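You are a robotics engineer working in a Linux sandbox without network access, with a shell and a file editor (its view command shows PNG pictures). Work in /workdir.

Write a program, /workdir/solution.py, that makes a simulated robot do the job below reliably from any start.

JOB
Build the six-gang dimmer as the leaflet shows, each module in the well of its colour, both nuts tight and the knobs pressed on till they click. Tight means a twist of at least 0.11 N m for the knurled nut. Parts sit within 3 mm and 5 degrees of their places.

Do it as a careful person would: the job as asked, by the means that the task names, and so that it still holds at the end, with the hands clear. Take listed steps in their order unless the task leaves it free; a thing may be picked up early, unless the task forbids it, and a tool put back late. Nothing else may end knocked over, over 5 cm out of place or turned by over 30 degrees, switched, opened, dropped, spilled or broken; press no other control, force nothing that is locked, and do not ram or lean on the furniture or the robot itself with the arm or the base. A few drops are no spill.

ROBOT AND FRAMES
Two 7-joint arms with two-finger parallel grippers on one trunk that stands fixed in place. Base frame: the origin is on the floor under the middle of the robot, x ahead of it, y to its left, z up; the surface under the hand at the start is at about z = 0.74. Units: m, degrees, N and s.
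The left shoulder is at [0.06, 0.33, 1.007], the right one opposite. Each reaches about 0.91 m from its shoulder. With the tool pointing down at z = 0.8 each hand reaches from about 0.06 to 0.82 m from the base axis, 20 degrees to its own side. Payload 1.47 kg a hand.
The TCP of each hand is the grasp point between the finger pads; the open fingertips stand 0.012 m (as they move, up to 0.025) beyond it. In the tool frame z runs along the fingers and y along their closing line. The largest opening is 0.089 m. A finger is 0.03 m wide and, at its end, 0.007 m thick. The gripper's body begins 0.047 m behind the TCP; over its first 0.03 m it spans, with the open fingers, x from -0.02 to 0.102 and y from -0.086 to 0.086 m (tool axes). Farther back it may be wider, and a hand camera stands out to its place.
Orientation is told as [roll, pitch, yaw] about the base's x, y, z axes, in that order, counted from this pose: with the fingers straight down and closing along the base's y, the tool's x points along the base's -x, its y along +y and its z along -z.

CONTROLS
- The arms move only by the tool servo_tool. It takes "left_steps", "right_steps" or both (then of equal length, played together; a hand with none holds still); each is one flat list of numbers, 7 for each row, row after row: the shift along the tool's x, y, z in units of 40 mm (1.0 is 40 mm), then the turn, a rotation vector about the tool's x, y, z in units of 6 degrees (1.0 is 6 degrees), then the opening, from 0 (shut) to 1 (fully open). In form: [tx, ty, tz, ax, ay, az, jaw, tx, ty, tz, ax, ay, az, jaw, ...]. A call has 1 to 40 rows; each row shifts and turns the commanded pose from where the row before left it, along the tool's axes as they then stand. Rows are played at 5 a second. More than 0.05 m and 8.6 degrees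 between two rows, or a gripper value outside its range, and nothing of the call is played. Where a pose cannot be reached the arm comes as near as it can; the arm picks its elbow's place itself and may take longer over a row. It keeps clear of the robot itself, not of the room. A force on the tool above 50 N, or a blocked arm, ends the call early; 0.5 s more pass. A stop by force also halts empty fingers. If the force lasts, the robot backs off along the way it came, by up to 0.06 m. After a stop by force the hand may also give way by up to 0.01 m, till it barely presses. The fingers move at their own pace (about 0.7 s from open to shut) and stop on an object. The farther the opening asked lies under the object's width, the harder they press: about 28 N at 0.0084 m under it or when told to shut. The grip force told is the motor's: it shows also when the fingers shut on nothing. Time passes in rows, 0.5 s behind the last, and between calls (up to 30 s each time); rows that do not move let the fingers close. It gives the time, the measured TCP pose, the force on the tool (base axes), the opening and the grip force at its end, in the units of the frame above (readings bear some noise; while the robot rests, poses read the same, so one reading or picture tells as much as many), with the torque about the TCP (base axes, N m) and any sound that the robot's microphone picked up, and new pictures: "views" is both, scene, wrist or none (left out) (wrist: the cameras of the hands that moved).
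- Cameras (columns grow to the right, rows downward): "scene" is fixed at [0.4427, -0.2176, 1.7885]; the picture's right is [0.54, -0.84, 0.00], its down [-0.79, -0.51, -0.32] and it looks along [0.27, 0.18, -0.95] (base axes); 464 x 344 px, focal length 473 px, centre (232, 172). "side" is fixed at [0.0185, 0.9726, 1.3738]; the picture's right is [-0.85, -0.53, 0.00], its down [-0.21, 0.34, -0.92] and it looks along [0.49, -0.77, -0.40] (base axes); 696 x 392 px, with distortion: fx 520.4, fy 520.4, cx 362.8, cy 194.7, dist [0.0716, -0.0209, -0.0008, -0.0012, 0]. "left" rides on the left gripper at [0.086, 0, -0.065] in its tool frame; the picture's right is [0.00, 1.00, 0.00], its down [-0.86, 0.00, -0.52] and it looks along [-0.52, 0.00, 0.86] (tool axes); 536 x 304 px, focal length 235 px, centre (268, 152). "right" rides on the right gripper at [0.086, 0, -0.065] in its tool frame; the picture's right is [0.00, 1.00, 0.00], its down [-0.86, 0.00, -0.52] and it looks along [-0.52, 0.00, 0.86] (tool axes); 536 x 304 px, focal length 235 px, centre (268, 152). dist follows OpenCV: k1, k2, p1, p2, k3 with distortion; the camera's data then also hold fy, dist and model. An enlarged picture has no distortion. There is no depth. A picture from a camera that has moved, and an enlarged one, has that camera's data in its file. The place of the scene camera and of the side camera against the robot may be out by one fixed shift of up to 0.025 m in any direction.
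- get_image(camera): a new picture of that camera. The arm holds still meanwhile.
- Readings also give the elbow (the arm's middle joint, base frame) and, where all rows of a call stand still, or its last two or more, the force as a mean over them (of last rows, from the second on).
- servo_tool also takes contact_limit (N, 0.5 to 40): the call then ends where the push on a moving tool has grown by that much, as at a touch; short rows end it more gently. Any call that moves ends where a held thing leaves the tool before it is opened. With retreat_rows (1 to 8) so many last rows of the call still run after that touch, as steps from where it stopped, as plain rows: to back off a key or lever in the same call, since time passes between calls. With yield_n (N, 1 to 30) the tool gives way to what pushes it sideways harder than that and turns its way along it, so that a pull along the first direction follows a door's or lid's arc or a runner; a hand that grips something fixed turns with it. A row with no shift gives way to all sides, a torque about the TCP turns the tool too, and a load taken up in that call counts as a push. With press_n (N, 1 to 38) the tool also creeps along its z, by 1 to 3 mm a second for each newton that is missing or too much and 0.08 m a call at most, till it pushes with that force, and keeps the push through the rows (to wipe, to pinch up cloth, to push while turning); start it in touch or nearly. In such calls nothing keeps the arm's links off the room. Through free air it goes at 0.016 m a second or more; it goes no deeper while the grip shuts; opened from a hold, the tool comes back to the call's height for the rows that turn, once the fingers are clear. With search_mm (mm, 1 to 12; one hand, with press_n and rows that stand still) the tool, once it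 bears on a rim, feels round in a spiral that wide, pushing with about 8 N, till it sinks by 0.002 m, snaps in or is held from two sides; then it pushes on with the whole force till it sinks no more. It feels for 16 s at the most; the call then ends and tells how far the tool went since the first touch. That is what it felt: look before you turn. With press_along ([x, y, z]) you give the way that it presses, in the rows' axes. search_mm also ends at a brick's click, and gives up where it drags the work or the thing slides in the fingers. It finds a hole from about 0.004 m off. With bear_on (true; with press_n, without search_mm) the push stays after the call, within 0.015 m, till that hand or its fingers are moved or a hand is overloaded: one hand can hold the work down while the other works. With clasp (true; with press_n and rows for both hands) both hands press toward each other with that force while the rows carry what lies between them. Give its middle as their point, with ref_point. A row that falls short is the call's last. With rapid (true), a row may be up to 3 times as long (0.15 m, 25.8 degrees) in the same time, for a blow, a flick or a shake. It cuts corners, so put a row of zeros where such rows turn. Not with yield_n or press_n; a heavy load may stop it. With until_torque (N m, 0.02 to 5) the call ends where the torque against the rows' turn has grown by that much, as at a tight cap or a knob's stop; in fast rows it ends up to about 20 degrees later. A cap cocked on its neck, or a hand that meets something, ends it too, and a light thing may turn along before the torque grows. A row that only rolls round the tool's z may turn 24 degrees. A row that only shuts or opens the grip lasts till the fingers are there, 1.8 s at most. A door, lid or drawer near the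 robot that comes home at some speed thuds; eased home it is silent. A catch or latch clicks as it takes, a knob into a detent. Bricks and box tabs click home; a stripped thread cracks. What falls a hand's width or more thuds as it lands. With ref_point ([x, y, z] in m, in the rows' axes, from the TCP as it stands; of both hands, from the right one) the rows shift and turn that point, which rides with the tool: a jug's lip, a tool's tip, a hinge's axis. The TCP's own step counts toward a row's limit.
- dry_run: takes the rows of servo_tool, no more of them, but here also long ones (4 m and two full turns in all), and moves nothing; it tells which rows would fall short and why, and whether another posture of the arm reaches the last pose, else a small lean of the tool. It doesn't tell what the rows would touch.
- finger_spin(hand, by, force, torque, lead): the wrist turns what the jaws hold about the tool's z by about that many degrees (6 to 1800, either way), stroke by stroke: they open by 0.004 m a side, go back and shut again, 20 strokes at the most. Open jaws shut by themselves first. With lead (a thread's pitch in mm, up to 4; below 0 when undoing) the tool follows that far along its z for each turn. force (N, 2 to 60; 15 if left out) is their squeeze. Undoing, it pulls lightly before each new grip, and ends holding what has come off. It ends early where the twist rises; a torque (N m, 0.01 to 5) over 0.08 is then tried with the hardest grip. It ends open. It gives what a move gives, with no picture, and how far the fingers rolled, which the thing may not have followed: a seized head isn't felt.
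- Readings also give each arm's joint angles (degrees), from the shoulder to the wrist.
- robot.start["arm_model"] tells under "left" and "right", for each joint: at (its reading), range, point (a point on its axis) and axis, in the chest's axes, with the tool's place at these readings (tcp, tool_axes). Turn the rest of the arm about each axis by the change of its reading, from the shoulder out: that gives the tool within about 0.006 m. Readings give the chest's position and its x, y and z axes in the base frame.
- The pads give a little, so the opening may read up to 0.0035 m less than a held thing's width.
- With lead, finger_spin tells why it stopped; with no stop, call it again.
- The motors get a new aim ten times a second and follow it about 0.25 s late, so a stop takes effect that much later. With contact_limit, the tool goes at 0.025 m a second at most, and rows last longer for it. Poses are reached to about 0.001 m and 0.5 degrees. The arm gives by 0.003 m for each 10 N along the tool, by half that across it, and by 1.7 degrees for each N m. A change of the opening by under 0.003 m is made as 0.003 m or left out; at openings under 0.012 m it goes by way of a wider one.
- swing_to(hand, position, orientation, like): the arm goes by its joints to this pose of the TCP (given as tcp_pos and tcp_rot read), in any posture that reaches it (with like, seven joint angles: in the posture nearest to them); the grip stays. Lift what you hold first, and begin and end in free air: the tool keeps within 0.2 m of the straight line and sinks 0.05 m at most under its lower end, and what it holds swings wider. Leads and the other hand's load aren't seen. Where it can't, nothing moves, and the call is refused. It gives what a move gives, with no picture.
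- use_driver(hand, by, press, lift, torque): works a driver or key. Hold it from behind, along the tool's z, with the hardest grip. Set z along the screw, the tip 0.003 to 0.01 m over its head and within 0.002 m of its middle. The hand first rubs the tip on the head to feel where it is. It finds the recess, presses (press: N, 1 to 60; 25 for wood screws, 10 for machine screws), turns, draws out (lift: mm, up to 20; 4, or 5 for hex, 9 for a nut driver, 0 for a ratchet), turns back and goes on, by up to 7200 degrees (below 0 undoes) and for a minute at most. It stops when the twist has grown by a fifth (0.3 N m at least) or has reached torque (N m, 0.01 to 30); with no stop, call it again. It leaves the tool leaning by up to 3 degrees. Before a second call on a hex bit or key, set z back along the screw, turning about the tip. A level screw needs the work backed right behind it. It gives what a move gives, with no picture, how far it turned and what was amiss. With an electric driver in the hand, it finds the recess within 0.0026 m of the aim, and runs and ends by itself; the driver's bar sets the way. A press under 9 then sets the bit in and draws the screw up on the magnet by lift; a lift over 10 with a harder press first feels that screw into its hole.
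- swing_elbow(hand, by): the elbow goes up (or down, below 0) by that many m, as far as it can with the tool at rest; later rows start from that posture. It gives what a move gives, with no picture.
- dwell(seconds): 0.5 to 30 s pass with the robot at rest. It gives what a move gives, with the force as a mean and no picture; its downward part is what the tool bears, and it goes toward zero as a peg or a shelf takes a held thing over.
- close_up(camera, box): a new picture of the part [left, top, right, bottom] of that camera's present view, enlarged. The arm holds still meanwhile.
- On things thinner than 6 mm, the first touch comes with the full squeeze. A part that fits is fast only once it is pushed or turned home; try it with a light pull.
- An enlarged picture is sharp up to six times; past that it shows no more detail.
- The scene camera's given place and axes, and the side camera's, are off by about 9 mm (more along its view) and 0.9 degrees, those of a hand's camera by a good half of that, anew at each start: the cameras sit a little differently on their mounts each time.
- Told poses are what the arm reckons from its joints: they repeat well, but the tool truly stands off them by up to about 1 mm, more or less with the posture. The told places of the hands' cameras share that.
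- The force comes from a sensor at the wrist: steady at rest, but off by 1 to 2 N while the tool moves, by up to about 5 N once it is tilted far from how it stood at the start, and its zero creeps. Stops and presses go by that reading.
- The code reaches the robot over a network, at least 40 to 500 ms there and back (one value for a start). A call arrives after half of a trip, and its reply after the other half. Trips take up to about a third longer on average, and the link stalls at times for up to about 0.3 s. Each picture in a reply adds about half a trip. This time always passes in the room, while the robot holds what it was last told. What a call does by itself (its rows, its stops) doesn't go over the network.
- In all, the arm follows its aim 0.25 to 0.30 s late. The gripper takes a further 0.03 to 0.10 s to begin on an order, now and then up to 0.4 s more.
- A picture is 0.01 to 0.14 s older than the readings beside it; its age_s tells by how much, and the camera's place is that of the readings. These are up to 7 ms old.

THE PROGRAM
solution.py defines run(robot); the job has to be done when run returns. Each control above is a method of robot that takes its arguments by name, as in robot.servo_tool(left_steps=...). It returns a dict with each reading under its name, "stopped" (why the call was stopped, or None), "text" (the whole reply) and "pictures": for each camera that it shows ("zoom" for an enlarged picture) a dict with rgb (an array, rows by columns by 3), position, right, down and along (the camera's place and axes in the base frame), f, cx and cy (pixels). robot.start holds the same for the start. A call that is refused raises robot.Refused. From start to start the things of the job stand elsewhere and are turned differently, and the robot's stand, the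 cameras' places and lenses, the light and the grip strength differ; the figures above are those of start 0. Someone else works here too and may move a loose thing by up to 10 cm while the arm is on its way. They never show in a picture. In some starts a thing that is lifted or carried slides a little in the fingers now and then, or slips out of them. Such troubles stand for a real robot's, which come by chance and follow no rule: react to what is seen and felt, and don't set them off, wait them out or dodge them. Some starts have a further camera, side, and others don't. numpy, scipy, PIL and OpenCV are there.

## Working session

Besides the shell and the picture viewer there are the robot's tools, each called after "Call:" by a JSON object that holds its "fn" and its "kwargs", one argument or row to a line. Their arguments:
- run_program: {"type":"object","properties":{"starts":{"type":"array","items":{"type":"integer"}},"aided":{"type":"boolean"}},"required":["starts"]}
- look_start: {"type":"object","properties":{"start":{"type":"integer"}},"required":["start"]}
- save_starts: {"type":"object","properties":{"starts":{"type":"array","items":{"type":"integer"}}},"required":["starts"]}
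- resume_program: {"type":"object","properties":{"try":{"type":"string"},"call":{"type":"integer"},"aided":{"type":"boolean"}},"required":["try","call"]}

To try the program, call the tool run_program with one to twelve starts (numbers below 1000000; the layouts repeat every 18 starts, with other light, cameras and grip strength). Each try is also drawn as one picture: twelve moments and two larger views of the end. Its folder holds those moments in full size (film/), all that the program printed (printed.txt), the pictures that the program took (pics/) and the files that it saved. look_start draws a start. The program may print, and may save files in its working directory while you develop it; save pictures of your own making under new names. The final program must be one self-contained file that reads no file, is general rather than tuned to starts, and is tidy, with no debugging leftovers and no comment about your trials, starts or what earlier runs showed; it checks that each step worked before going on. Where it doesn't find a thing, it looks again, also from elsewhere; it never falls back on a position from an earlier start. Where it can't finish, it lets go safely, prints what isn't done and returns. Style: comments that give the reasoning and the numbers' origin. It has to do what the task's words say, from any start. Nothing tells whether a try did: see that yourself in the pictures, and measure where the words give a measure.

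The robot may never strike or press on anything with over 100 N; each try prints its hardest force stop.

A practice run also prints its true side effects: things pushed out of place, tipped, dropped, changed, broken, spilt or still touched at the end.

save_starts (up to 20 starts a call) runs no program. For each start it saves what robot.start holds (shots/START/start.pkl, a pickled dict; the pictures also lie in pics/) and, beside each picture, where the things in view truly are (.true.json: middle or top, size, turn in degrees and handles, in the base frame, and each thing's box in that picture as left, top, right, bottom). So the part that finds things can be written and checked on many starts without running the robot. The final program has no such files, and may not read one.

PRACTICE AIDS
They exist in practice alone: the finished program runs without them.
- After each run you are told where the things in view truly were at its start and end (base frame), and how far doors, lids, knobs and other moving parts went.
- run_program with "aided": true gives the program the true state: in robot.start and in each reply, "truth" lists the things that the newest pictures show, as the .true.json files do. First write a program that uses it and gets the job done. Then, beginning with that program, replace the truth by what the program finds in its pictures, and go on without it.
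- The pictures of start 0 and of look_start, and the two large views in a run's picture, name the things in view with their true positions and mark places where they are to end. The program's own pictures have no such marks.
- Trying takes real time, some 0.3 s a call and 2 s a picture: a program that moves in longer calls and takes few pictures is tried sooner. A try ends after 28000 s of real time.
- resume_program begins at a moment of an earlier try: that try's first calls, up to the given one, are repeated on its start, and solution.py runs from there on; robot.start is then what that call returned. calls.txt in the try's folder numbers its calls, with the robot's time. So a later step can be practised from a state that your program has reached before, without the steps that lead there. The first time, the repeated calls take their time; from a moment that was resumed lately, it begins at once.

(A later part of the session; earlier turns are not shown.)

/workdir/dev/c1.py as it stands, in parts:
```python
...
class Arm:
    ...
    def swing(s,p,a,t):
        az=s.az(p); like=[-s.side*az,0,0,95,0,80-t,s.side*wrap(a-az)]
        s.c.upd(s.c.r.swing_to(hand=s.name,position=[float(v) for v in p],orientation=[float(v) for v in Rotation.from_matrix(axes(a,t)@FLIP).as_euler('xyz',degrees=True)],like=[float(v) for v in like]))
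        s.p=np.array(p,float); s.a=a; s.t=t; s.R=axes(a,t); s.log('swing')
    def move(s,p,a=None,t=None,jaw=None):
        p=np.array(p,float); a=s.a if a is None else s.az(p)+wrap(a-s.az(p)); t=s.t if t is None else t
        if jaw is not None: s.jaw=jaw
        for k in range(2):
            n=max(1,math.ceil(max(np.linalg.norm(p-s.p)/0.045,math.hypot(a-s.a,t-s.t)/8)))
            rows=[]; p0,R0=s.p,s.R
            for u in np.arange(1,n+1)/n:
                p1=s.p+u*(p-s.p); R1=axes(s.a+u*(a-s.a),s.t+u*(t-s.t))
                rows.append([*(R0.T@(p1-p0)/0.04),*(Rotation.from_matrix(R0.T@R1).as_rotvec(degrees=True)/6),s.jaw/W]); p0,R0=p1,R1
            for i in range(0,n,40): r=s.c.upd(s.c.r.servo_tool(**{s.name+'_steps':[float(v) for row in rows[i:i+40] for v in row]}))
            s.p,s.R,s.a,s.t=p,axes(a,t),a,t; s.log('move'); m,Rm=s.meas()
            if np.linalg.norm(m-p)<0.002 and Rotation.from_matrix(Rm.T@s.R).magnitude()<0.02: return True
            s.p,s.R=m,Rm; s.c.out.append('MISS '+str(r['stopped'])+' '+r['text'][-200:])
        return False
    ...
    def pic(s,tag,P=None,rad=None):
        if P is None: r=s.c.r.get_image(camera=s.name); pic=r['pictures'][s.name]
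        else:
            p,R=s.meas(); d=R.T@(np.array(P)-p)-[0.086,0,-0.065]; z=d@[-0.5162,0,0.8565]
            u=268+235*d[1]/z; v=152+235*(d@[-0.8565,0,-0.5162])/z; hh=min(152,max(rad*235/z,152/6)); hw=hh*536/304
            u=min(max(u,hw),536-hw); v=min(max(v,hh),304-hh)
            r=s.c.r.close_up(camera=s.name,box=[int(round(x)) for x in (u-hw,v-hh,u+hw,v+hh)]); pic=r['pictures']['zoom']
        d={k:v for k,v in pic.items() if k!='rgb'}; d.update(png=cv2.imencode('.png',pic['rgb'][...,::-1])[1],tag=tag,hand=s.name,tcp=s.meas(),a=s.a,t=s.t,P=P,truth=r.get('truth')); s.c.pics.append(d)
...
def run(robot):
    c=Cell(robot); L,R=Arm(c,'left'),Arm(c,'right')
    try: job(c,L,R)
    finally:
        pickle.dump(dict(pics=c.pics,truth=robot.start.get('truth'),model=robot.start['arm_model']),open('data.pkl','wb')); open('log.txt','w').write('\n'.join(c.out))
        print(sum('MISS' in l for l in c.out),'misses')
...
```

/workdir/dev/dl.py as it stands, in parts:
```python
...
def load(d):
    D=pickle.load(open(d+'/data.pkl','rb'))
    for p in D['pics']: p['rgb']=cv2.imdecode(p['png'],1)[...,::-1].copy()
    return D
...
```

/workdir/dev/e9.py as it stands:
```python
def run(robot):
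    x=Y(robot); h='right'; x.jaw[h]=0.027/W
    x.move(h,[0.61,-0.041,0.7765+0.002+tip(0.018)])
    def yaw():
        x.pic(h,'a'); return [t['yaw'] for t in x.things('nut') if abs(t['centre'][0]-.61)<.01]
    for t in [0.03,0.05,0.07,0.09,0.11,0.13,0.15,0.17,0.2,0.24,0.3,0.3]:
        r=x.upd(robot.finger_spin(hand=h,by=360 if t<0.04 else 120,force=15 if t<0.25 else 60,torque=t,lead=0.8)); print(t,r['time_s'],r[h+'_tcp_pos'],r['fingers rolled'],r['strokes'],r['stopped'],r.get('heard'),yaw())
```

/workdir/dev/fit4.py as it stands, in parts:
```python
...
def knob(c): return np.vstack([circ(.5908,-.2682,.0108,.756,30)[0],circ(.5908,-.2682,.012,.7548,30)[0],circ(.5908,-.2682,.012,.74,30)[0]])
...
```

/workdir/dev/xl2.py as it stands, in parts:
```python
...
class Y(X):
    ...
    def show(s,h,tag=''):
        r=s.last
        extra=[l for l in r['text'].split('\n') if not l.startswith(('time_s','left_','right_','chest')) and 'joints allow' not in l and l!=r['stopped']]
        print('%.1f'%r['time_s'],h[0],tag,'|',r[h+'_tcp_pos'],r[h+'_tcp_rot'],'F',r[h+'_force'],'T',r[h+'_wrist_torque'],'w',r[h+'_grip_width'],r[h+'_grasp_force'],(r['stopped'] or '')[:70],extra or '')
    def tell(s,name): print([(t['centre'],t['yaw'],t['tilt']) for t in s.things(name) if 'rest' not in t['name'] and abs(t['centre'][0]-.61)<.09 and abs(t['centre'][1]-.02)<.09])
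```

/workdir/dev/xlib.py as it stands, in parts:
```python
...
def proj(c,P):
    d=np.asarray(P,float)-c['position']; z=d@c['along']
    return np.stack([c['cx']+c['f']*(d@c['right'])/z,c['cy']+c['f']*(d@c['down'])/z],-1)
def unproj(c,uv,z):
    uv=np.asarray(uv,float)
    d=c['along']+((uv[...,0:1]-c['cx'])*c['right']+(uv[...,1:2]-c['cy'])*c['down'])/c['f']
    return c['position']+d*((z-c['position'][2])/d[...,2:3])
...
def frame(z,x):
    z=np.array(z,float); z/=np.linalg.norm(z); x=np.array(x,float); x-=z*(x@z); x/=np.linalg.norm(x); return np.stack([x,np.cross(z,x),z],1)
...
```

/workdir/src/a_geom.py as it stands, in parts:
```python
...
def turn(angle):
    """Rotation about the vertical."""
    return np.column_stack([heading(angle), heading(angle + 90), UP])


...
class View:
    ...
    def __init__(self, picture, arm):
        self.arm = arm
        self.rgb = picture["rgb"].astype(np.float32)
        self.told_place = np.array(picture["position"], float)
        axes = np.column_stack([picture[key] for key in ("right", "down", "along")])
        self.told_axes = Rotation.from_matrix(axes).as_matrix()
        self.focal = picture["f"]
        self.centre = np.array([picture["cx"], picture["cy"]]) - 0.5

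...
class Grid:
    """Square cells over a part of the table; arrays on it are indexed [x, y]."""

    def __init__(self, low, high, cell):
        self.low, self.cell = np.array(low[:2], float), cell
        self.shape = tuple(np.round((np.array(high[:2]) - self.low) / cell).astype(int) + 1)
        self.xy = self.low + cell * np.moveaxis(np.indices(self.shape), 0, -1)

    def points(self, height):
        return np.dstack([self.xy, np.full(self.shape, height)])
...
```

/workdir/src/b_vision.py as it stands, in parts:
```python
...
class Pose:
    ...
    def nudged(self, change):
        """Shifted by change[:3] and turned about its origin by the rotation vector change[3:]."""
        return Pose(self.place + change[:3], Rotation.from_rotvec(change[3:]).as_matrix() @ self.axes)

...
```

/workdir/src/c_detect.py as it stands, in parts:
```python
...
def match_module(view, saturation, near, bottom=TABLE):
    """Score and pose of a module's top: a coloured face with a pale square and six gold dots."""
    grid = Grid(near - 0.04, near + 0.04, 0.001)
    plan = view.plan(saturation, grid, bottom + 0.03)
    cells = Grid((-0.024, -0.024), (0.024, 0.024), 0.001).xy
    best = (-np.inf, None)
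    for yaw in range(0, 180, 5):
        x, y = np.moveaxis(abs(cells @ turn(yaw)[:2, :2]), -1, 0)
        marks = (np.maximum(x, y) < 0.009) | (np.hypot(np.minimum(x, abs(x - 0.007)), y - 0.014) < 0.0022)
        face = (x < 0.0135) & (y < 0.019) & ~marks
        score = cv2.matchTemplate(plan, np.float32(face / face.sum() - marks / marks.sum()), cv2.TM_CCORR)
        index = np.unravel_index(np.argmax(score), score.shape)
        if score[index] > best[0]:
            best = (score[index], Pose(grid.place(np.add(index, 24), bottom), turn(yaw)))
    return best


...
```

View /tmp/m.png

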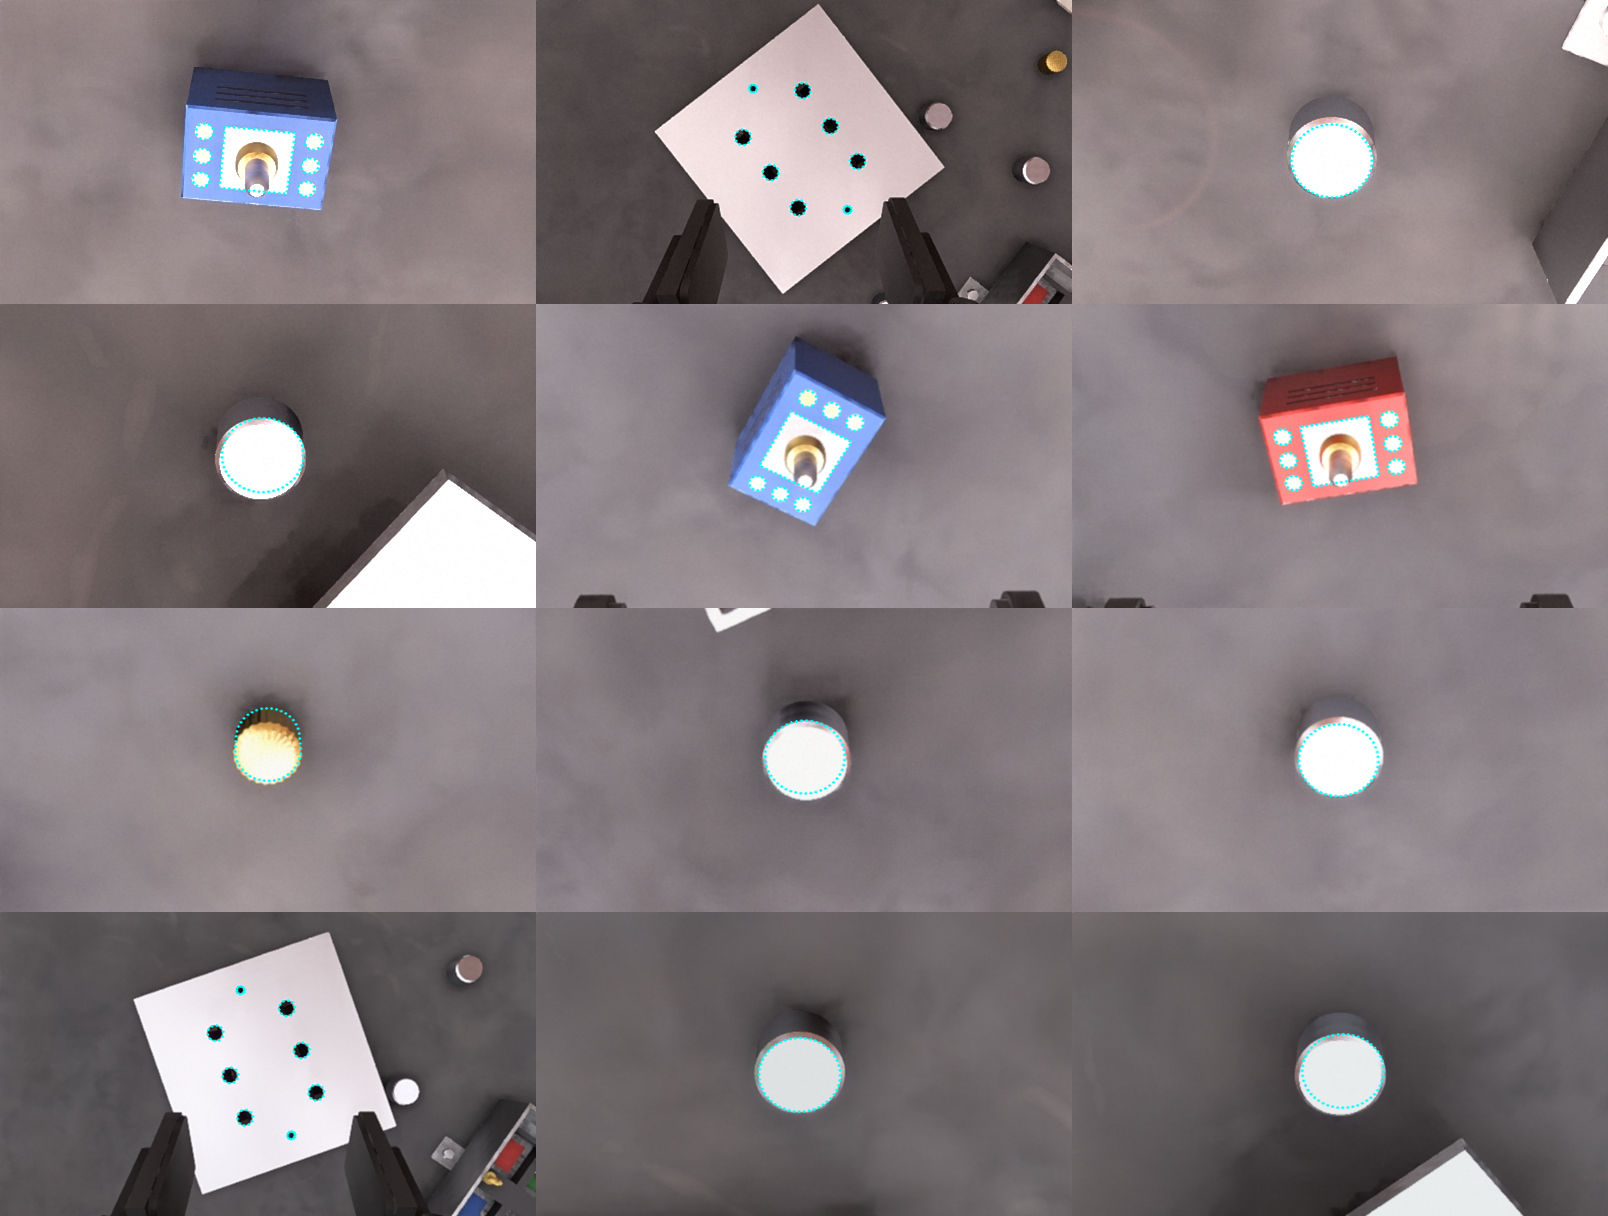

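```bash
cd /workdir/dev; python - <<'E'
import pickle,numpy as np,cv2
from xlib import proj,unproj
from scipy.optimize import least_squares
for s in (1,3,6):
    c=pickle.load(open(f'../shots/{s}/start.pkl','rb'))['pictures']['scene']; im=c['rgb'].astype(int)
    c={k:np.array(v) for k,v in c.items()}
    pts={1:[(257,77),(327,182),(418,120)],3:[(989-836,84),(900-836,195),(925-836,3)],6:[(528-418,490-310),(578-418,402-310),(528-418,346-310),(455-418,452-310)]}[s]
    pts=np.array(pts)/0.9
    if s==1: fl,fr,top,base=pts[0],pts[1],pts[2],1
    if s==3: fl,fr,top,base=pts[1],pts[0],pts[2],1
    if s==6: fl,fr,top,base=pts[0],pts[1],pts[2],1
    A,B=unproj(c,fl,0.74),unproj(c,fr,0.74); n=np.cross([0,0,1.],B-A); n/=np.linalg.norm(n)
    r=least_squares(lambda v:proj(c,B+n*v[0]+[0,0,v[1]])-top,[0.1,0.2]); print(s,A.round(3),B.round(3),np.linalg.norm(A-B).round(3),r.x.round(3))
E
```

```text
1 [0.883 0.236 0.74 ] [ 0.888 -0.187  0.74 ] 0.423 [0.108 0.329]
3 [0.86  0.359 0.74 ] [ 0.872 -0.059  0.74 ] 0.419 [0.148 0.259]
6 [0.855 0.169 0.74 ] [ 0.844 -0.252  0.74 ] 0.421 [0.144 0.264]
```

```bash
cd /workdir
cd src; cat > p0_head.py <<'E'
"""Build the six-gang dimmer: six modules, the faceplate, two nuts, six knobs.

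Everything is found with the hand cameras. They first survey the table, then work out their own
mounting error from several views of the screwed-down box. Each part is looked at again just
before it is taken and once more in the fingers, is lowered by touch, and is checked afterwards.
Lengths are in metres and angles in degrees.
"""
import math

import cv2
import numpy as np
from scipy import ndimage
from scipy.optimize import least_squares
from scipy.spatial.transform import Rotation

# The kit's sizes, as enlarged pictures and the fingertips measure them.
TABLE = 0.74
FLOOR = TABLE + 0.004                # the wells' floors, which bear the colour patches
PLATE_SEAT = 0.0327                  # the fitted plate's face above the wells' floors
PLATE_SIZE = 0.163
REST_HEIGHT = TABLE + 0.038          # the plate's face while it lies on its rest
WELLS = np.array([(x, y, 0.0) for y in (-0.03, 0.03) for x in (-0.0355, 0.0, 0.0355)])
STUDS = np.array([(-0.061, 0.0, 0.0), (0.061, 0.0, 0.0)])
HUES = {"red": (-25, 15), "green": (80, 165), "blue": (195, 255), "gold": (25, 62)}
COLOURS = ("red", "green", "blue")

FULL_OPENING = 0.0888
CARRY_HEIGHT = TABLE + 0.066         # 12 mm over the tallest thing of the kit, a fitted knob
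UP = np.array([0.0, 0.0, 1.0])


class Setback(Exception):
    """A step did not work, and has to begin again with a new look."""


# ---------------------------------------------------------------------------------- geometry

def wrap(angle, period=360):
    return (angle + period / 2) % period - period / 2


def heading(angle):
    return np.array([math.cos(math.radians(angle)), math.sin(math.radians(angle)), 0.0])


def bearing(vector):
    return math.degrees(math.atan2(vector[1], vector[0]))


def apart(one, other):
    return math.hypot(one[0] - other[0], one[1] - other[1])


def turn(angle):
    """Rotation about the vertical."""
    return np.column_stack([heading(angle), heading(angle + 90), UP])


def rotation_vector(matrix):
    return Rotation.from_matrix(matrix).as_rotvec()


def tool_axes(facing, lean=0.0):
    """The tool's axes with its camera side toward `facing` and its fingers leaning out that way."""
    sin, cos = math.sin(math.radians(lean)), math.cos(math.radians(lean))
    x, z = heading(facing) * cos + UP * sin, heading(facing) * sin - UP * cos
    return np.column_stack([x, np.cross(z, x), z])


def fingertip(width):
    """How far the tips stand beyond the TCP (12 to 25 mm): each finger swings on a 55 mm link."""
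    return math.sqrt(0.055 ** 2 - (width / 2 - 0.009) ** 2) - 0.03


class Pose:
    """A frame: the place of its origin and its axes as columns. A part's origin is under its middle."""

    def __init__(self, place, axes=np.eye(3)):
        self.place, self.axes = np.array(place, float), axes

    def __call__(self, points):
        return self.place + np.asarray(points) @ self.axes.T

    def __matmul__(self, other):
        return Pose(self(other.place), self.axes @ other.axes)

    def inverse(self):
        return Pose(-self.axes.T @ self.place, self.axes.T)

    def nudged(self, change):
        """Shifted by change[:3] and turned about its origin by the rotation vector change[3:]."""
        return Pose(self.place + change[:3], Rotation.from_rotvec(change[3:]).as_matrix() @ self.axes)

    def change_to(self, other):
        return np.append(other.place - self.place, rotation_vector(other.axes @ self.axes.T))

    def raised(self, height):
        return Pose(self.place + UP * height, self.axes)

    @property
    def yaw(self):
        return bearing(self.axes[:, 0])

    @property
    def tilt(self):
        return math.degrees(math.acos(np.clip(self.axes[2, 2], -1, 1)))


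class Grid:
    """Square cells over a part of the table; arrays on it are indexed [x, y]."""

    def __init__(self, low, high, cell):
        self.low, self.cell = np.array(low[:2], float), cell
        self.shape = tuple(np.round((np.array(high[:2]) - self.low) / cell).astype(int) + 1)
        self.xy = self.low + cell * np.moveaxis(np.indices(self.shape), 0, -1)

    def points(self, height):
        return np.dstack([self.xy, np.full(self.shape, height)])

    def place(self, index, height=TABLE):
        return np.append(self.low + self.cell * np.asarray(index), height)

    def read(self, array, place):
        index = np.round((place[:2] - self.low) / self.cell).astype(int)
        return array[tuple(np.clip(index, 0, np.array(self.shape) - 1))]

    def shifted(self, array, offset):
        """For each cell, the array's value at `offset` from it."""
        move = np.float32([[1, 0, -offset[1] / self.cell], [0, 1, -offset[0] / self.cell]])
        return cv2.warpAffine(array, move, self.shape[::-1])

    def blur(self, array, sigma):
        return cv2.GaussianBlur(array, (0, 0), sigma / self.cell)

    def morph(self, array, operation, diameter):
        size = 2 * round(diameter / self.cell / 2) + 1
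        disc = cv2.getStructuringElement(cv2.MORPH_ELLIPSE, (size, size))
        return cv2.morphologyEx(np.float32(array), operation, disc)

    def blobs(self, mask, smallest, largest):
        """The middles of the mask's patches whose area lies in that range."""
        _, _, stats, middles = cv2.connectedComponentsWithStats(np.uint8(mask))
        areas = stats[1:, cv2.CC_STAT_AREA] * self.cell ** 2
        return [self.place(middle[::-1]) for middle in middles[1:][(smallest < areas) & (areas < largest)]]


BENCH = Grid((0.28, -0.66), (1.06, 0.64), 0.002)     # all of the table that the hands can reach

E
cat > p1_vision.py <<'E'
from p0_head import *

# ------------------------------------------------------------------------------------ seeing

class View:
    """A hand camera's picture. The arm's mount correction is applied each time it is used."""

    def __init__(self, arm, picture):
        self.arm = arm
        self.rgb = cv2.GaussianBlur(np.float32(picture["rgb"]), (0, 0), 0.6)
        axes = np.column_stack([picture[key] for key in ("right", "down", "along")])
        self.told = Pose(picture["position"], Rotation.from_matrix(axes).as_matrix())
        self.focal = picture["f"]
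        self.centre = np.array([picture["cx"], picture["cy"]]) - 0.5     # as an array index
        self.fingers = arm.measured(finger_corners(arm.width))

    def camera(self, mount=None):
        return self.told @ Pose(np.zeros(3)).nudged(self.arm.mount if mount is None else mount)

    def project(self, points, mount=None):
        local = self.camera(mount).inverse()(points)
        return self.centre + self.focal * local[..., :2] / np.maximum(local[..., 2:], 1e-3)

    def scale(self, place):
        """Pixels for each metre at that place."""
        return self.focal / self.camera().inverse()(place)[2]

    def plan(self, image, grid, height):
        """The image as seen from straight above, for what lies at that height."""
        return sample(image, self.project(grid.points(height)), cv2.BORDER_CONSTANT)

    def unhidden(self):
        """1 where the hand's own fingers are not in the way."""
        mask = np.ones(self.rgb.shape[:2], np.float32)
        for finger in self.fingers:
            cv2.fillConvexPoly(mask, cv2.convexHull(np.int32(self.project(finger))), 0)
        return mask

    def contrast(self):
        """Brightness as a multiple of the table's, which makes up the darker part of a wide view."""
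        brightness = self.rgb.mean(2)
        return brightness / np.percentile(brightness[self.unhidden() > 0], 30)

    def colour(self, name):
        """The saturation of the pixels of that hue, damped in the dark, where grain has a hue too."""
        hue, saturation, value = cv2.split(cv2.cvtColor(self.rgb, cv2.COLOR_RGB2HSV))
        low, high = HUES[name]
        return saturation * value / (value + 15) * ((hue - low) % 360 < high - low)


def finger_corners(width):
    """Corners round each finger and its linkage, in the tool's frame."""
    profile = ((-0.002, 0.002), (0.014, 0.002), (-0.002, -0.065), (0.045, -0.065))
    return np.array([[(x, side * (width / 2 + y), fingertip(width) + z) for x in (-0.017, 0.017) for y, z in profile]
                     for side in (-1, 1)])


def sample(image, pixels, border=cv2.BORDER_REPLICATE):
    pixels = np.float32(pixels)
    return cv2.remap(np.float32(image), pixels[..., 0], pixels[..., 1], cv2.INTER_LINEAR, borderMode=border)


def rectangle(size_x, size_y, centre):
    return np.array([(1, 1, 0), (1, -1, 0), (-1, -1, 0), (-1, 1, 0)]) * (size_x / 2, size_y / 2, 0) + centre


def circle(diameter, centre):
    return np.array([heading(angle) for angle in range(0, 360, 10)]) * diameter / 2 + centre


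def colourful(rgb):
    return (rgb.max(2) - rgb.min(2)) / 100


def pale(rgb):
    """High on white and gold; on red, green and blue two of the three channels are low."""
    return np.median(rgb, 2) / 100


def bright(rgb):
    return rgb.mean(2) / 100


def golden(rgb):
    """High on brass, dark or lit, and on its burnt-out highlights."""
    green, blue = rgb[..., 1], rgb[..., 2]
    return np.clip(np.maximum((green - blue) / (green + 15) / 0.3, (green - 200) / 40), 0, 1)


# A shape is the image in which its edges show, and convex pieces, each with the way that image
# changes across the piece's outline: 1 falls outward, -1 rises, 0 either.
MODULE_DOTS = [(x, y, 0.03) for x in (-0.007, 0, 0.007) for y in (-0.014, 0.014)]
NUT_PROFILE = ((0.018, 0), (0.018, 0.0105), (0.012, 0.013))
SHAPES = {
    "box": (colourful, [(rectangle(0.018, 0.028, well), 1) for well in WELLS]),
    "module": (pale, [(rectangle(0.018, 0.018, (0, 0, 0.03)), 1)] + [(circle(0.0045, dot), 1) for dot in MODULE_DOTS]),
    "knob": (bright, [(circle(0.0214, (0, 0, 0.016)), 0), (circle(0.024, (0, 0, 0.0147)), 0)]),
    "nut": (golden, [(np.vstack([circle(diameter, (0, 0, z)) for diameter, z in NUT_PROFILE]), 1)]),
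    "plate": (bright, [(rectangle(PLATE_SIZE, PLATE_SIZE, (0, 0, 0)), 1)] + [(circle(0.0125, hole), -1) for hole in WELLS]),
}


def outline(view, pieces, pose):
    """Points 1.5 mm apart on the pieces' outlines as the view sees them, their normals in the picture and signs."""
    points, normals, signs = [], [], []
    for piece, sign in pieces:
        pixels = view.project(pose(piece))
        hull = cv2.convexHull(np.float32(pixels), returnPoints=False)[:, 0]
        following = np.roll(hull, -1)
        sides = pixels[following] - pixels[hull]
        lengths = np.linalg.norm(sides, axis=1)
        ends = np.cumsum(lengths)
        count = int(np.clip(ends[-1] / view.scale(pose.place) / 0.0015, 10, 120))
        along = (np.arange(count) + 0.5) * ends[-1] / count
        side = np.searchsorted(ends, along)
        share = ((ends[side] - along) / lengths[side])[:, None]
        points.append(piece[hull[side]] * share + piece[following[side]] * (1 - share))
        normals.append(sides[side, ::-1] * (1, -1) / lengths[side, None])
        signs.append(np.full(count, sign))
    return np.vstack(points), np.vstack(normals), np.concatenate(signs)


def edge_strength(image, pixels, normals, signs):
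    """The image's step across the outline at pixels[point, trial], counted the way its sign asks."""
    across, along = 0.75 * normals[:, None], normals[:, None, ::-1] * (1, -1)
    fall = sum(sample(image, pixels + k * along - across) - sample(image, pixels + k * along + across) for k in (-1, 0, 1)) / 3
    return np.where(signs[:, None] == 0, abs(fall), fall * signs[:, None])


def fit(kind, view, start, spread, reach=0.003):
    """Lay a shape's outlines on the edges in the view, from at most `reach` off.

    `spread` is how far each of the six pose values may be expected to lie from `start`; 0 holds
    one fixed. Gives the pose, and the share of the outline that has an edge within 0.3 mm.
    """
    feature, pieces = SHAPES[kind]
    image, spread, scale = feature(view.rgb), np.array(spread, float), view.scale(start.place)
    # First slide the whole outline about: single points would each run to the nearest edge, right or wrong.
    points, normals, signs = outline(view, pieces, start)
    shifts = np.mgrid[-1:1:41j, -1:1:41j].reshape(2, -1).T * reach * scale
    strength = edge_strength(image, view.project(start(points))[:, None] + shifts, normals, signs)
    shift = shifts[np.argmax(np.sqrt(np.maximum(strength, 0)).sum(0))]
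    values = np.zeros(6)
    for leeway in (0.001, 0.0007, 0.0005, 0.0004):
        pose = start.nudged(values * spread)
        points, normals, signs = outline(view, pieces, pose)
        pixels = view.project(pose(points)) + shift
        steps = np.linspace(-1, 1, 25) * max(leeway * scale, 1.5)
        strength = edge_strength(image, pixels[:, None] + steps[:, None] * normals[:, None], normals, signs)
        best, peak = strength.argmax(1), strength.max(1)
        top = np.maximum(strength - 0.7 * peak[:, None], 0) + 1e-9
        found = pixels + (top @ steps / top.sum(1))[:, None] * normals
        inside = ((pixels > 2) & (pixels < np.array(image.shape[::-1]) - 3)).all(1)
        inside &= sample(view.unhidden(), pixels[None])[0] > 0.5
        sharp = inside & (peak > 0.05) & (0 < best) & (best < len(steps) - 1)

        def misses(trial):
            return ((view.project(start.nudged(trial * spread)(points)) - found) * normals).sum(1)[sharp] / scale

        def residuals(trial):
            # Cauchy's loss: an edge that is hidden or mistaken has little say.
            miss = misses(trial) / (leeway / 2)
            return np.append(np.sign(miss) * np.sqrt(np.log1p(miss ** 2)), trial)

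        if shift.any():
            values = least_squares(lambda trial: np.append(misses(trial) / leeway, trial), values, method="lm").x
        values, shift = least_squares(residuals, values, method="lm", max_nfev=100).x, np.zeros(2)
    return start.nudged(values * spread), np.sum(abs(misses(values)) < 0.0003) / max(inside.sum(), 0.4 * len(inside))


def solve_mount(sightings, box):
    """The camera's mount error and the box's pose that best explain (view, box pose as seen) pairs.

    Also gives the root mean square of what stays unexplained.
    """
    corners = np.vstack([piece for piece, _ in SHAPES["box"][1]])
    seen = [view.project(pose(corners)) for view, pose in sightings]
    # The mount is out by some 5 mm and half a degree; the box stands level at a known height.
    spread = np.array([0.01] * 3 + [0.02] * 3 + [0.02, 0.02, 0.0005, 0, 0, 0.1])

    def residuals(values):
        mount, change = np.split(values * spread, 2)
        misses = [(view.project(box.nudged(change)(corners), mount) - pixels) / view.scale(box.place)
                  for (view, _), pixels in zip(sightings, seen)]
        return np.append(np.ravel(misses) / 0.001, values)

    solution = least_squares(residuals, np.zeros(12), loss="soft_l1", f_scale=0.5)
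    mount, change = np.split(solution.x * spread, 2)
    return mount, box.nudged(change), 0.001 * np.sqrt(np.mean(solution.fun[:-12] ** 2))


def find_lattice(feature, height):
    """Score and pose of the best six marks at the wells' spacing; the weakest of the six counts."""
    best = (-np.inf, None)
    for yaw in range(0, 180, 4):
        score = np.min([BENCH.shifted(feature, mark) for mark in WELLS @ turn(yaw).T], 0)
        index = np.unravel_index(np.argmax(score), score.shape)
        if score[index] > best[0]:
            best = (score[index], Pose(BENCH.place(index, height), turn(yaw)))
    return best


def detect_box(view):
    """The box, by the six colour patches in its dark wells."""
    plan = view.plan(sum(view.colour(name) for name in COLOURS), BENCH, FLOOR)
    return find_lattice((BENCH.blur(plan, 0.003) - BENCH.blur(plan, 0.012)) * ~sheets(view), FLOOR)


def detect_plate(view, height=REST_HEIGHT):
    """The plate, by the six dark holes in its bright face."""
    plan = BENCH.blur(view.plan(bright(view.rgb), BENCH, height), 0.002)
    return find_lattice(BENCH.morph(plan, cv2.MORPH_BLACKHAT, 0.02), height)


def sheets(view):
    """Where the view shows something large and bright (leaflet, plate, floor) in place of the table."""
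    mask = BENCH.morph(view.plan(view.contrast(), BENCH, TABLE) > 1.45, cv2.MORPH_CLOSE, 0.006)
    solid = BENCH.morph(mask, cv2.MORPH_OPEN, 0.016)
    return BENCH.morph(ndimage.binary_fill_holes(BENCH.morph(solid, cv2.MORPH_CLOSE, 0.03)), cv2.MORPH_OPEN, 0.05) > 0


def match_module(view, colour, near):
    """Score and pose of a module's top: a coloured face with a pale square and six gold dots."""
    grid = Grid(near - 0.044, near + 0.044, 0.001)
    plan = view.plan(view.colour(colour), grid, near[2] + 0.03)
    cells = Grid((-0.024, -0.024), (0.024, 0.024), 0.001).xy
    best = (-np.inf, None)
    for yaw in range(0, 180, 4):
        x, y = np.moveaxis(abs(cells @ turn(yaw)[:2, :2]), -1, 0)
        marks = (np.maximum(x, y) < 0.009) | (np.hypot(np.minimum(x, abs(x - 0.007)), y - 0.014) < 0.0022)
        face = (x < 0.0135) & (y < 0.019) & ~marks
        score = cv2.matchTemplate(plan, np.float32(face / face.sum() - marks / marks.sum()), cv2.TM_CCORR)
        index = np.unravel_index(np.argmax(score), score.shape)
        if score[index] > best[0]:
            best = (score[index], Pose(grid.place(np.add(index, 24), near[2]), turn(yaw)))
    return best


class Part:
    """A loose module (with its colour), nut or knob. `slant` is how obliquely it was seen."""

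    def __init__(self, kind, pose, colour=None, slant=0.0):
        self.kind, self.pose, self.colour, self.slant = kind, pose, colour, slant

    @property
    def place(self):
        return self.pose.place


def detect_parts(view):
    """The modules, nuts and knobs that stand in this view."""
    found = []
    for colour in COLOURS:
        mask = BENCH.morph(view.plan(view.colour(colour), BENCH, TABLE + 0.025) > 0.3, cv2.MORPH_CLOSE, 0.016)
        for middle in BENCH.blobs(mask, 5e-4, 4e-3):
            score, pose = match_module(view, colour, middle)
            if score > 0.1:
                found.append(Part("module", pose, colour))
    gold = BENCH.morph(view.plan(view.colour("gold"), BENCH, TABLE + 0.008) > 0.25, cv2.MORPH_CLOSE, 0.01)
    round_parts = [Part("nut", Pose(middle)) for middle in BENCH.blobs(BENCH.morph(gold, cv2.MORPH_OPEN, 0.008), 1e-4, 8e-4)]
    # A knob's top is brighter than what lies round it, on all but two of twelve sides.
    plan = BENCH.blur(view.plan(view.contrast(), BENCH, TABLE + 0.016), 0.0015)
    steps = [BENCH.shifted(plan, heading(a) * 0.008) - BENCH.shifted(plan, heading(a) * 0.016) for a in range(0, 360, 30)]
    score = BENCH.blur(np.sort(steps, 0)[2], 0.002)
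    peaks = (score > 0.25) & (score >= BENCH.morph(score, cv2.MORPH_DILATE, 0.03))
    round_parts += [Part("knob", Pose(BENCH.place(index))) for index in np.argwhere(peaks)]
    for part in round_parts:    # a module's top has gold and bright marks, and a nut is bright too
        if all(apart(part.place, other.place) > (0.026 if other.kind == "module" else 0.016) for other in found):
            found.append(part)
    camera = view.camera().place
    for part in found:
        part.slant = apart(part.place, camera) / (camera[2] - TABLE)
    whole = BENCH.morph(view.plan(view.unhidden(), BENCH, TABLE + 0.015) > 0.99, cv2.MORPH_ERODE, 0.026) * ~sheets(view)
    return [part for part in found if BENCH.read(whole, part.place)]


def detect_leaflet(views, plate):
    """Pose (x pointing back from the middle of its foot) and width of the leaning leaflet, or None.

    Each view throws the leaflet onto another part of the table; its footprint is what they all share.
    """
    covered, seen = np.ones(BENCH.shape, bool), np.zeros(BENCH.shape, bool)
    for view in views:
        visible = view.plan(view.unhidden(), BENCH, TABLE) > 0.99
        covered &= ~visible | (view.plan(view.contrast(), BENCH, TABLE) > 1.3)
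        seen |= visible
    beside_plate = np.linalg.norm(BENCH.xy - plate.place[:2], axis=2) > 0.125
    labels, count = ndimage.label(BENCH.morph(covered & seen & beside_plate, cv2.MORPH_OPEN, 0.006))
    best = None
    for label in range(1, count + 1):
        cells = BENCH.xy[labels == label]
        middle, size, angle = cv2.minAreaRect(np.float32(cells))
        back = wrap(angle, 90)
        depth, width = np.ptp(cells @ turn(back)[:2, :2], axis=0)
        # The floor beside the table is bright as well, but runs lengthwise.
        if width > max(0.2, depth) and (best is None or width > best[1]):
            best = (Pose(np.append(middle, TABLE) - heading(back) * depth / 2, turn(back)), width)
    return best

E
cat > p2_arm.py <<'E'
from p1_vision import *

# ------------------------------------------------------------------------------------ moving

class Link:
    """The robot's controls, with the newest readings and the sounds heard so far."""

    def __init__(self, robot):
        self.robot, self.readings, self.sounds = robot, robot.start, []

    def call(self, control, **arguments):
        try:
            reply = getattr(self.robot, control)(**arguments)
        except self.robot.Refused as refusal:
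            raise Setback(f"{control} was refused: {refusal}") from refusal
        if "time_s" in reply:
            self.readings = reply
        if reply.get("heard"):
            self.sounds.append(str(reply["heard"]))
        return reply


class Arm:
    """One arm with its gripper and camera."""

    TOOL_AT_ZERO = np.diag([-1.0, 1.0, -1.0])    # the tool's axes at roll, pitch and yaw 0

    def __init__(self, link, name):
        self.link, self.name, self.side = link, name, 1 if name == "left" else -1
        start = link.readings
        self.shoulder = np.add(start["chest position"], start["arm_model"][name]["point"][0])
        # Rows start from the commanded pose, which is not told; `aim` keeps track of it.
        self.aim, self.moves_since_doubt = self.measured, 0
        self.opening = self.width
        self.mount = np.zeros(6)      # the camera's true pose against its told one
        self.box = None               # the box as this arm measures it, so that its own errors cancel
        self.lens = View(self, start["pictures"][name])
        self.camera, self.pictures = self.measured.inverse() @ self.lens.told, 1

    def reading(self, key):
        return self.link.readings[f"{self.name}_{key}"]

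    @property
    def measured(self):
        rotation = Rotation.from_euler("xyz", self.reading("tcp_rot"), degrees=True).as_matrix()
        return Pose(self.reading("tcp_pos"), rotation @ self.TOOL_AT_ZERO)

    @property
    def width(self):
        return self.reading("grip_width")

    def outward(self, place):
        return bearing(place - self.shoulder)

    def facing(self, pose, roll=0.0):
        """The way the camera side faces, as the angle nearest to `roll` degrees off the arm's own line."""
        near = self.outward(pose.place) + roll
        return near + wrap(bearing(pose.axes[:, 1]) + 90 - near)

    def stretch(self, pose):
        """From the shoulder to the wrist, which lies 0.247 behind the TCP and 0.076 off the tool's axis."""
        x, y, z = pose.inverse()(self.shoulder)
        return math.hypot(z + 0.247, math.hypot(x, y) - 0.076)

    def reaches(self, pose):
        """The straight arm is 0.649 long; past 130 degrees of roll the last joint nears its stop."""
        return self.stretch(pose) < 0.638 and abs(self.facing(pose) - self.outward(pose.place)) < 130

    def within_reach(self, pose):
        """The pose, drawn back toward the shoulder as far as needed."""
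        for _ in range(30):
            if self.stretch(pose) < 0.63:
                break
            pose = Pose(pose.place - 0.01 * heading(self.outward(pose.place)), pose.axes)
        return pose

    def path(self, start, end, step=0.045):
        """Poses one row apart. The hand turns the way that keeps the last joint off its stops."""
        first, last = self.facing(start), self.facing(end)
        attitude = turn(-first) @ start.axes
        tipping = rotation_vector(attitude.T @ turn(-last) @ end.axes)
        angle = math.hypot(last - first, math.degrees(np.linalg.norm(tipping)))
        count = max(1, math.ceil(max(np.linalg.norm(end.place - start.place) / step, angle / 8)))
        return [Pose(start.place + share * (end.place - start.place),
                     turn(first + share * (last - first)) @ attitude @ Rotation.from_rotvec(share * tipping).as_matrix())
                for share in np.arange(count + 1) / count]

    def play(self, poses, **options):
        """Send the rows from pose to pose; gives why they were stopped, or None."""
        rows = []
        for before, after in zip(poses, poses[1:]):
            step = before.inverse() @ after
            rows.append([*step.place / 0.04, *np.degrees(rotation_vector(step.axes)) / 6, self.opening / FULL_OPENING])
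        for first in range(0, len(rows), 40):
            steps = {f"{self.name}_steps": np.ravel(rows[first:first + 40]).tolist()}
            stopped = self.link.call("servo_tool", **steps, **options)["stopped"]
            if stopped:
                return stopped
        return None

    def doubt_aim(self):
        self.aim, self.moves_since_doubt = self.measured, 0

    def move(self, target, step=0.045):
        """Go straight to the target through free air."""
        for _ in range(3):
            stopped = self.play(self.path(self.aim, target, step))
            if stopped:
                self.doubt_aim()
                raise Setback(stopped)
            error = target.change_to(self.measured)
            if np.linalg.norm(error[:3]) < 0.004 and np.linalg.norm(error[3:]) < 0.025:
                # The tool scatters round its aim by half a millimetre, so only the mean error is believed.
                self.moves_since_doubt += 1
                self.aim = target.nudged(error * max(0.15, 1 / (1 + self.moves_since_doubt)))
                return
            self.doubt_aim()
        raise Setback(f"the {self.name} hand does not get to {np.round(target.place, 3)}")

    def touch(self, target, limit=4.0, step=0.002):
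        """Go slowly toward the target until something is felt; tells whether it was."""
        start = self.aim
        stopped = self.play(self.path(start, target, step), contact_limit=limit)
        way = target.place - start.place
        share = (self.measured.place - start.place) @ way / (way @ way) if stopped else 1
        self.aim = Pose(start.place + share * way, target.axes)
        return bool(stopped)

    def press(self, force, rows=1, **options):
        """Push along the tool with that force."""
        self.play([self.aim] * (rows + 1), press_n=force, **options)
        self.doubt_aim()

    def set_jaws(self, opening):
        self.opening = min(opening, FULL_OPENING)
        self.play([self.aim] * 3)

    def spin(self, by, torque):
        """Screw on what lies between the jaws (M5: 0.8 mm a turn); gives the angle rolled and whether it got tight."""
        reply = self.link.call("finger_spin", hand=self.name, by=by, force=15, torque=torque, lead=0.8)
        self.opening = self.width
        self.doubt_aim()
        return reply["fingers rolled"], "twist" in (reply["stopped"] or "")

    def swing(self, target):
        """Go by the joints, into the plain posture: elbow up and wrist not folded over."""
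        outward = self.outward(target.place)
        like = [-self.side * outward, 0, 0, 95, 0, 60, self.side * (self.facing(target) - outward)]
        angles = Rotation.from_matrix(target.axes @ self.TOOL_AT_ZERO).as_euler("xyz", degrees=True)
        self.link.call("swing_to", hand=self.name, position=target.place.tolist(), orientation=angles.tolist(), like=like)
        self.aim, self.moves_since_doubt = target, 5

    def view(self, place=None, radius=None):
        """A picture: all that the camera sees, or enlarged to `radius` round a place."""
        if place is None:
            picture = self.link.call("get_image", camera=self.name)["pictures"][self.name]
        else:
            self.lens.told = self.measured @ self.camera
            size = np.array(self.lens.rgb.shape[1::-1])
            half = size * np.clip(radius * self.lens.scale(place) / size[1], 1 / 12, 1 / 2)    # sharp up to six times
            middle = np.clip(self.lens.project(place), half, size - half)
            box = [round(float(value)) for value in (*(middle - half), *(middle + half))]
            picture = self.link.call("close_up", camera=self.name, box=box)["pictures"]["zoom"]
        view = View(self, picture)
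        # The told tool and camera poses each bear their own noise; their offset is the mean of all pairs.
        self.pictures += 1
        self.camera = self.camera.nudged(self.camera.change_to(self.measured.inverse() @ view.told) / self.pictures)
        return view

    def tool_in(self, view):
        """Where the tool was when the picture was taken."""
        return view.told @ self.camera.inverse()

E
```

```text
(no output)
```

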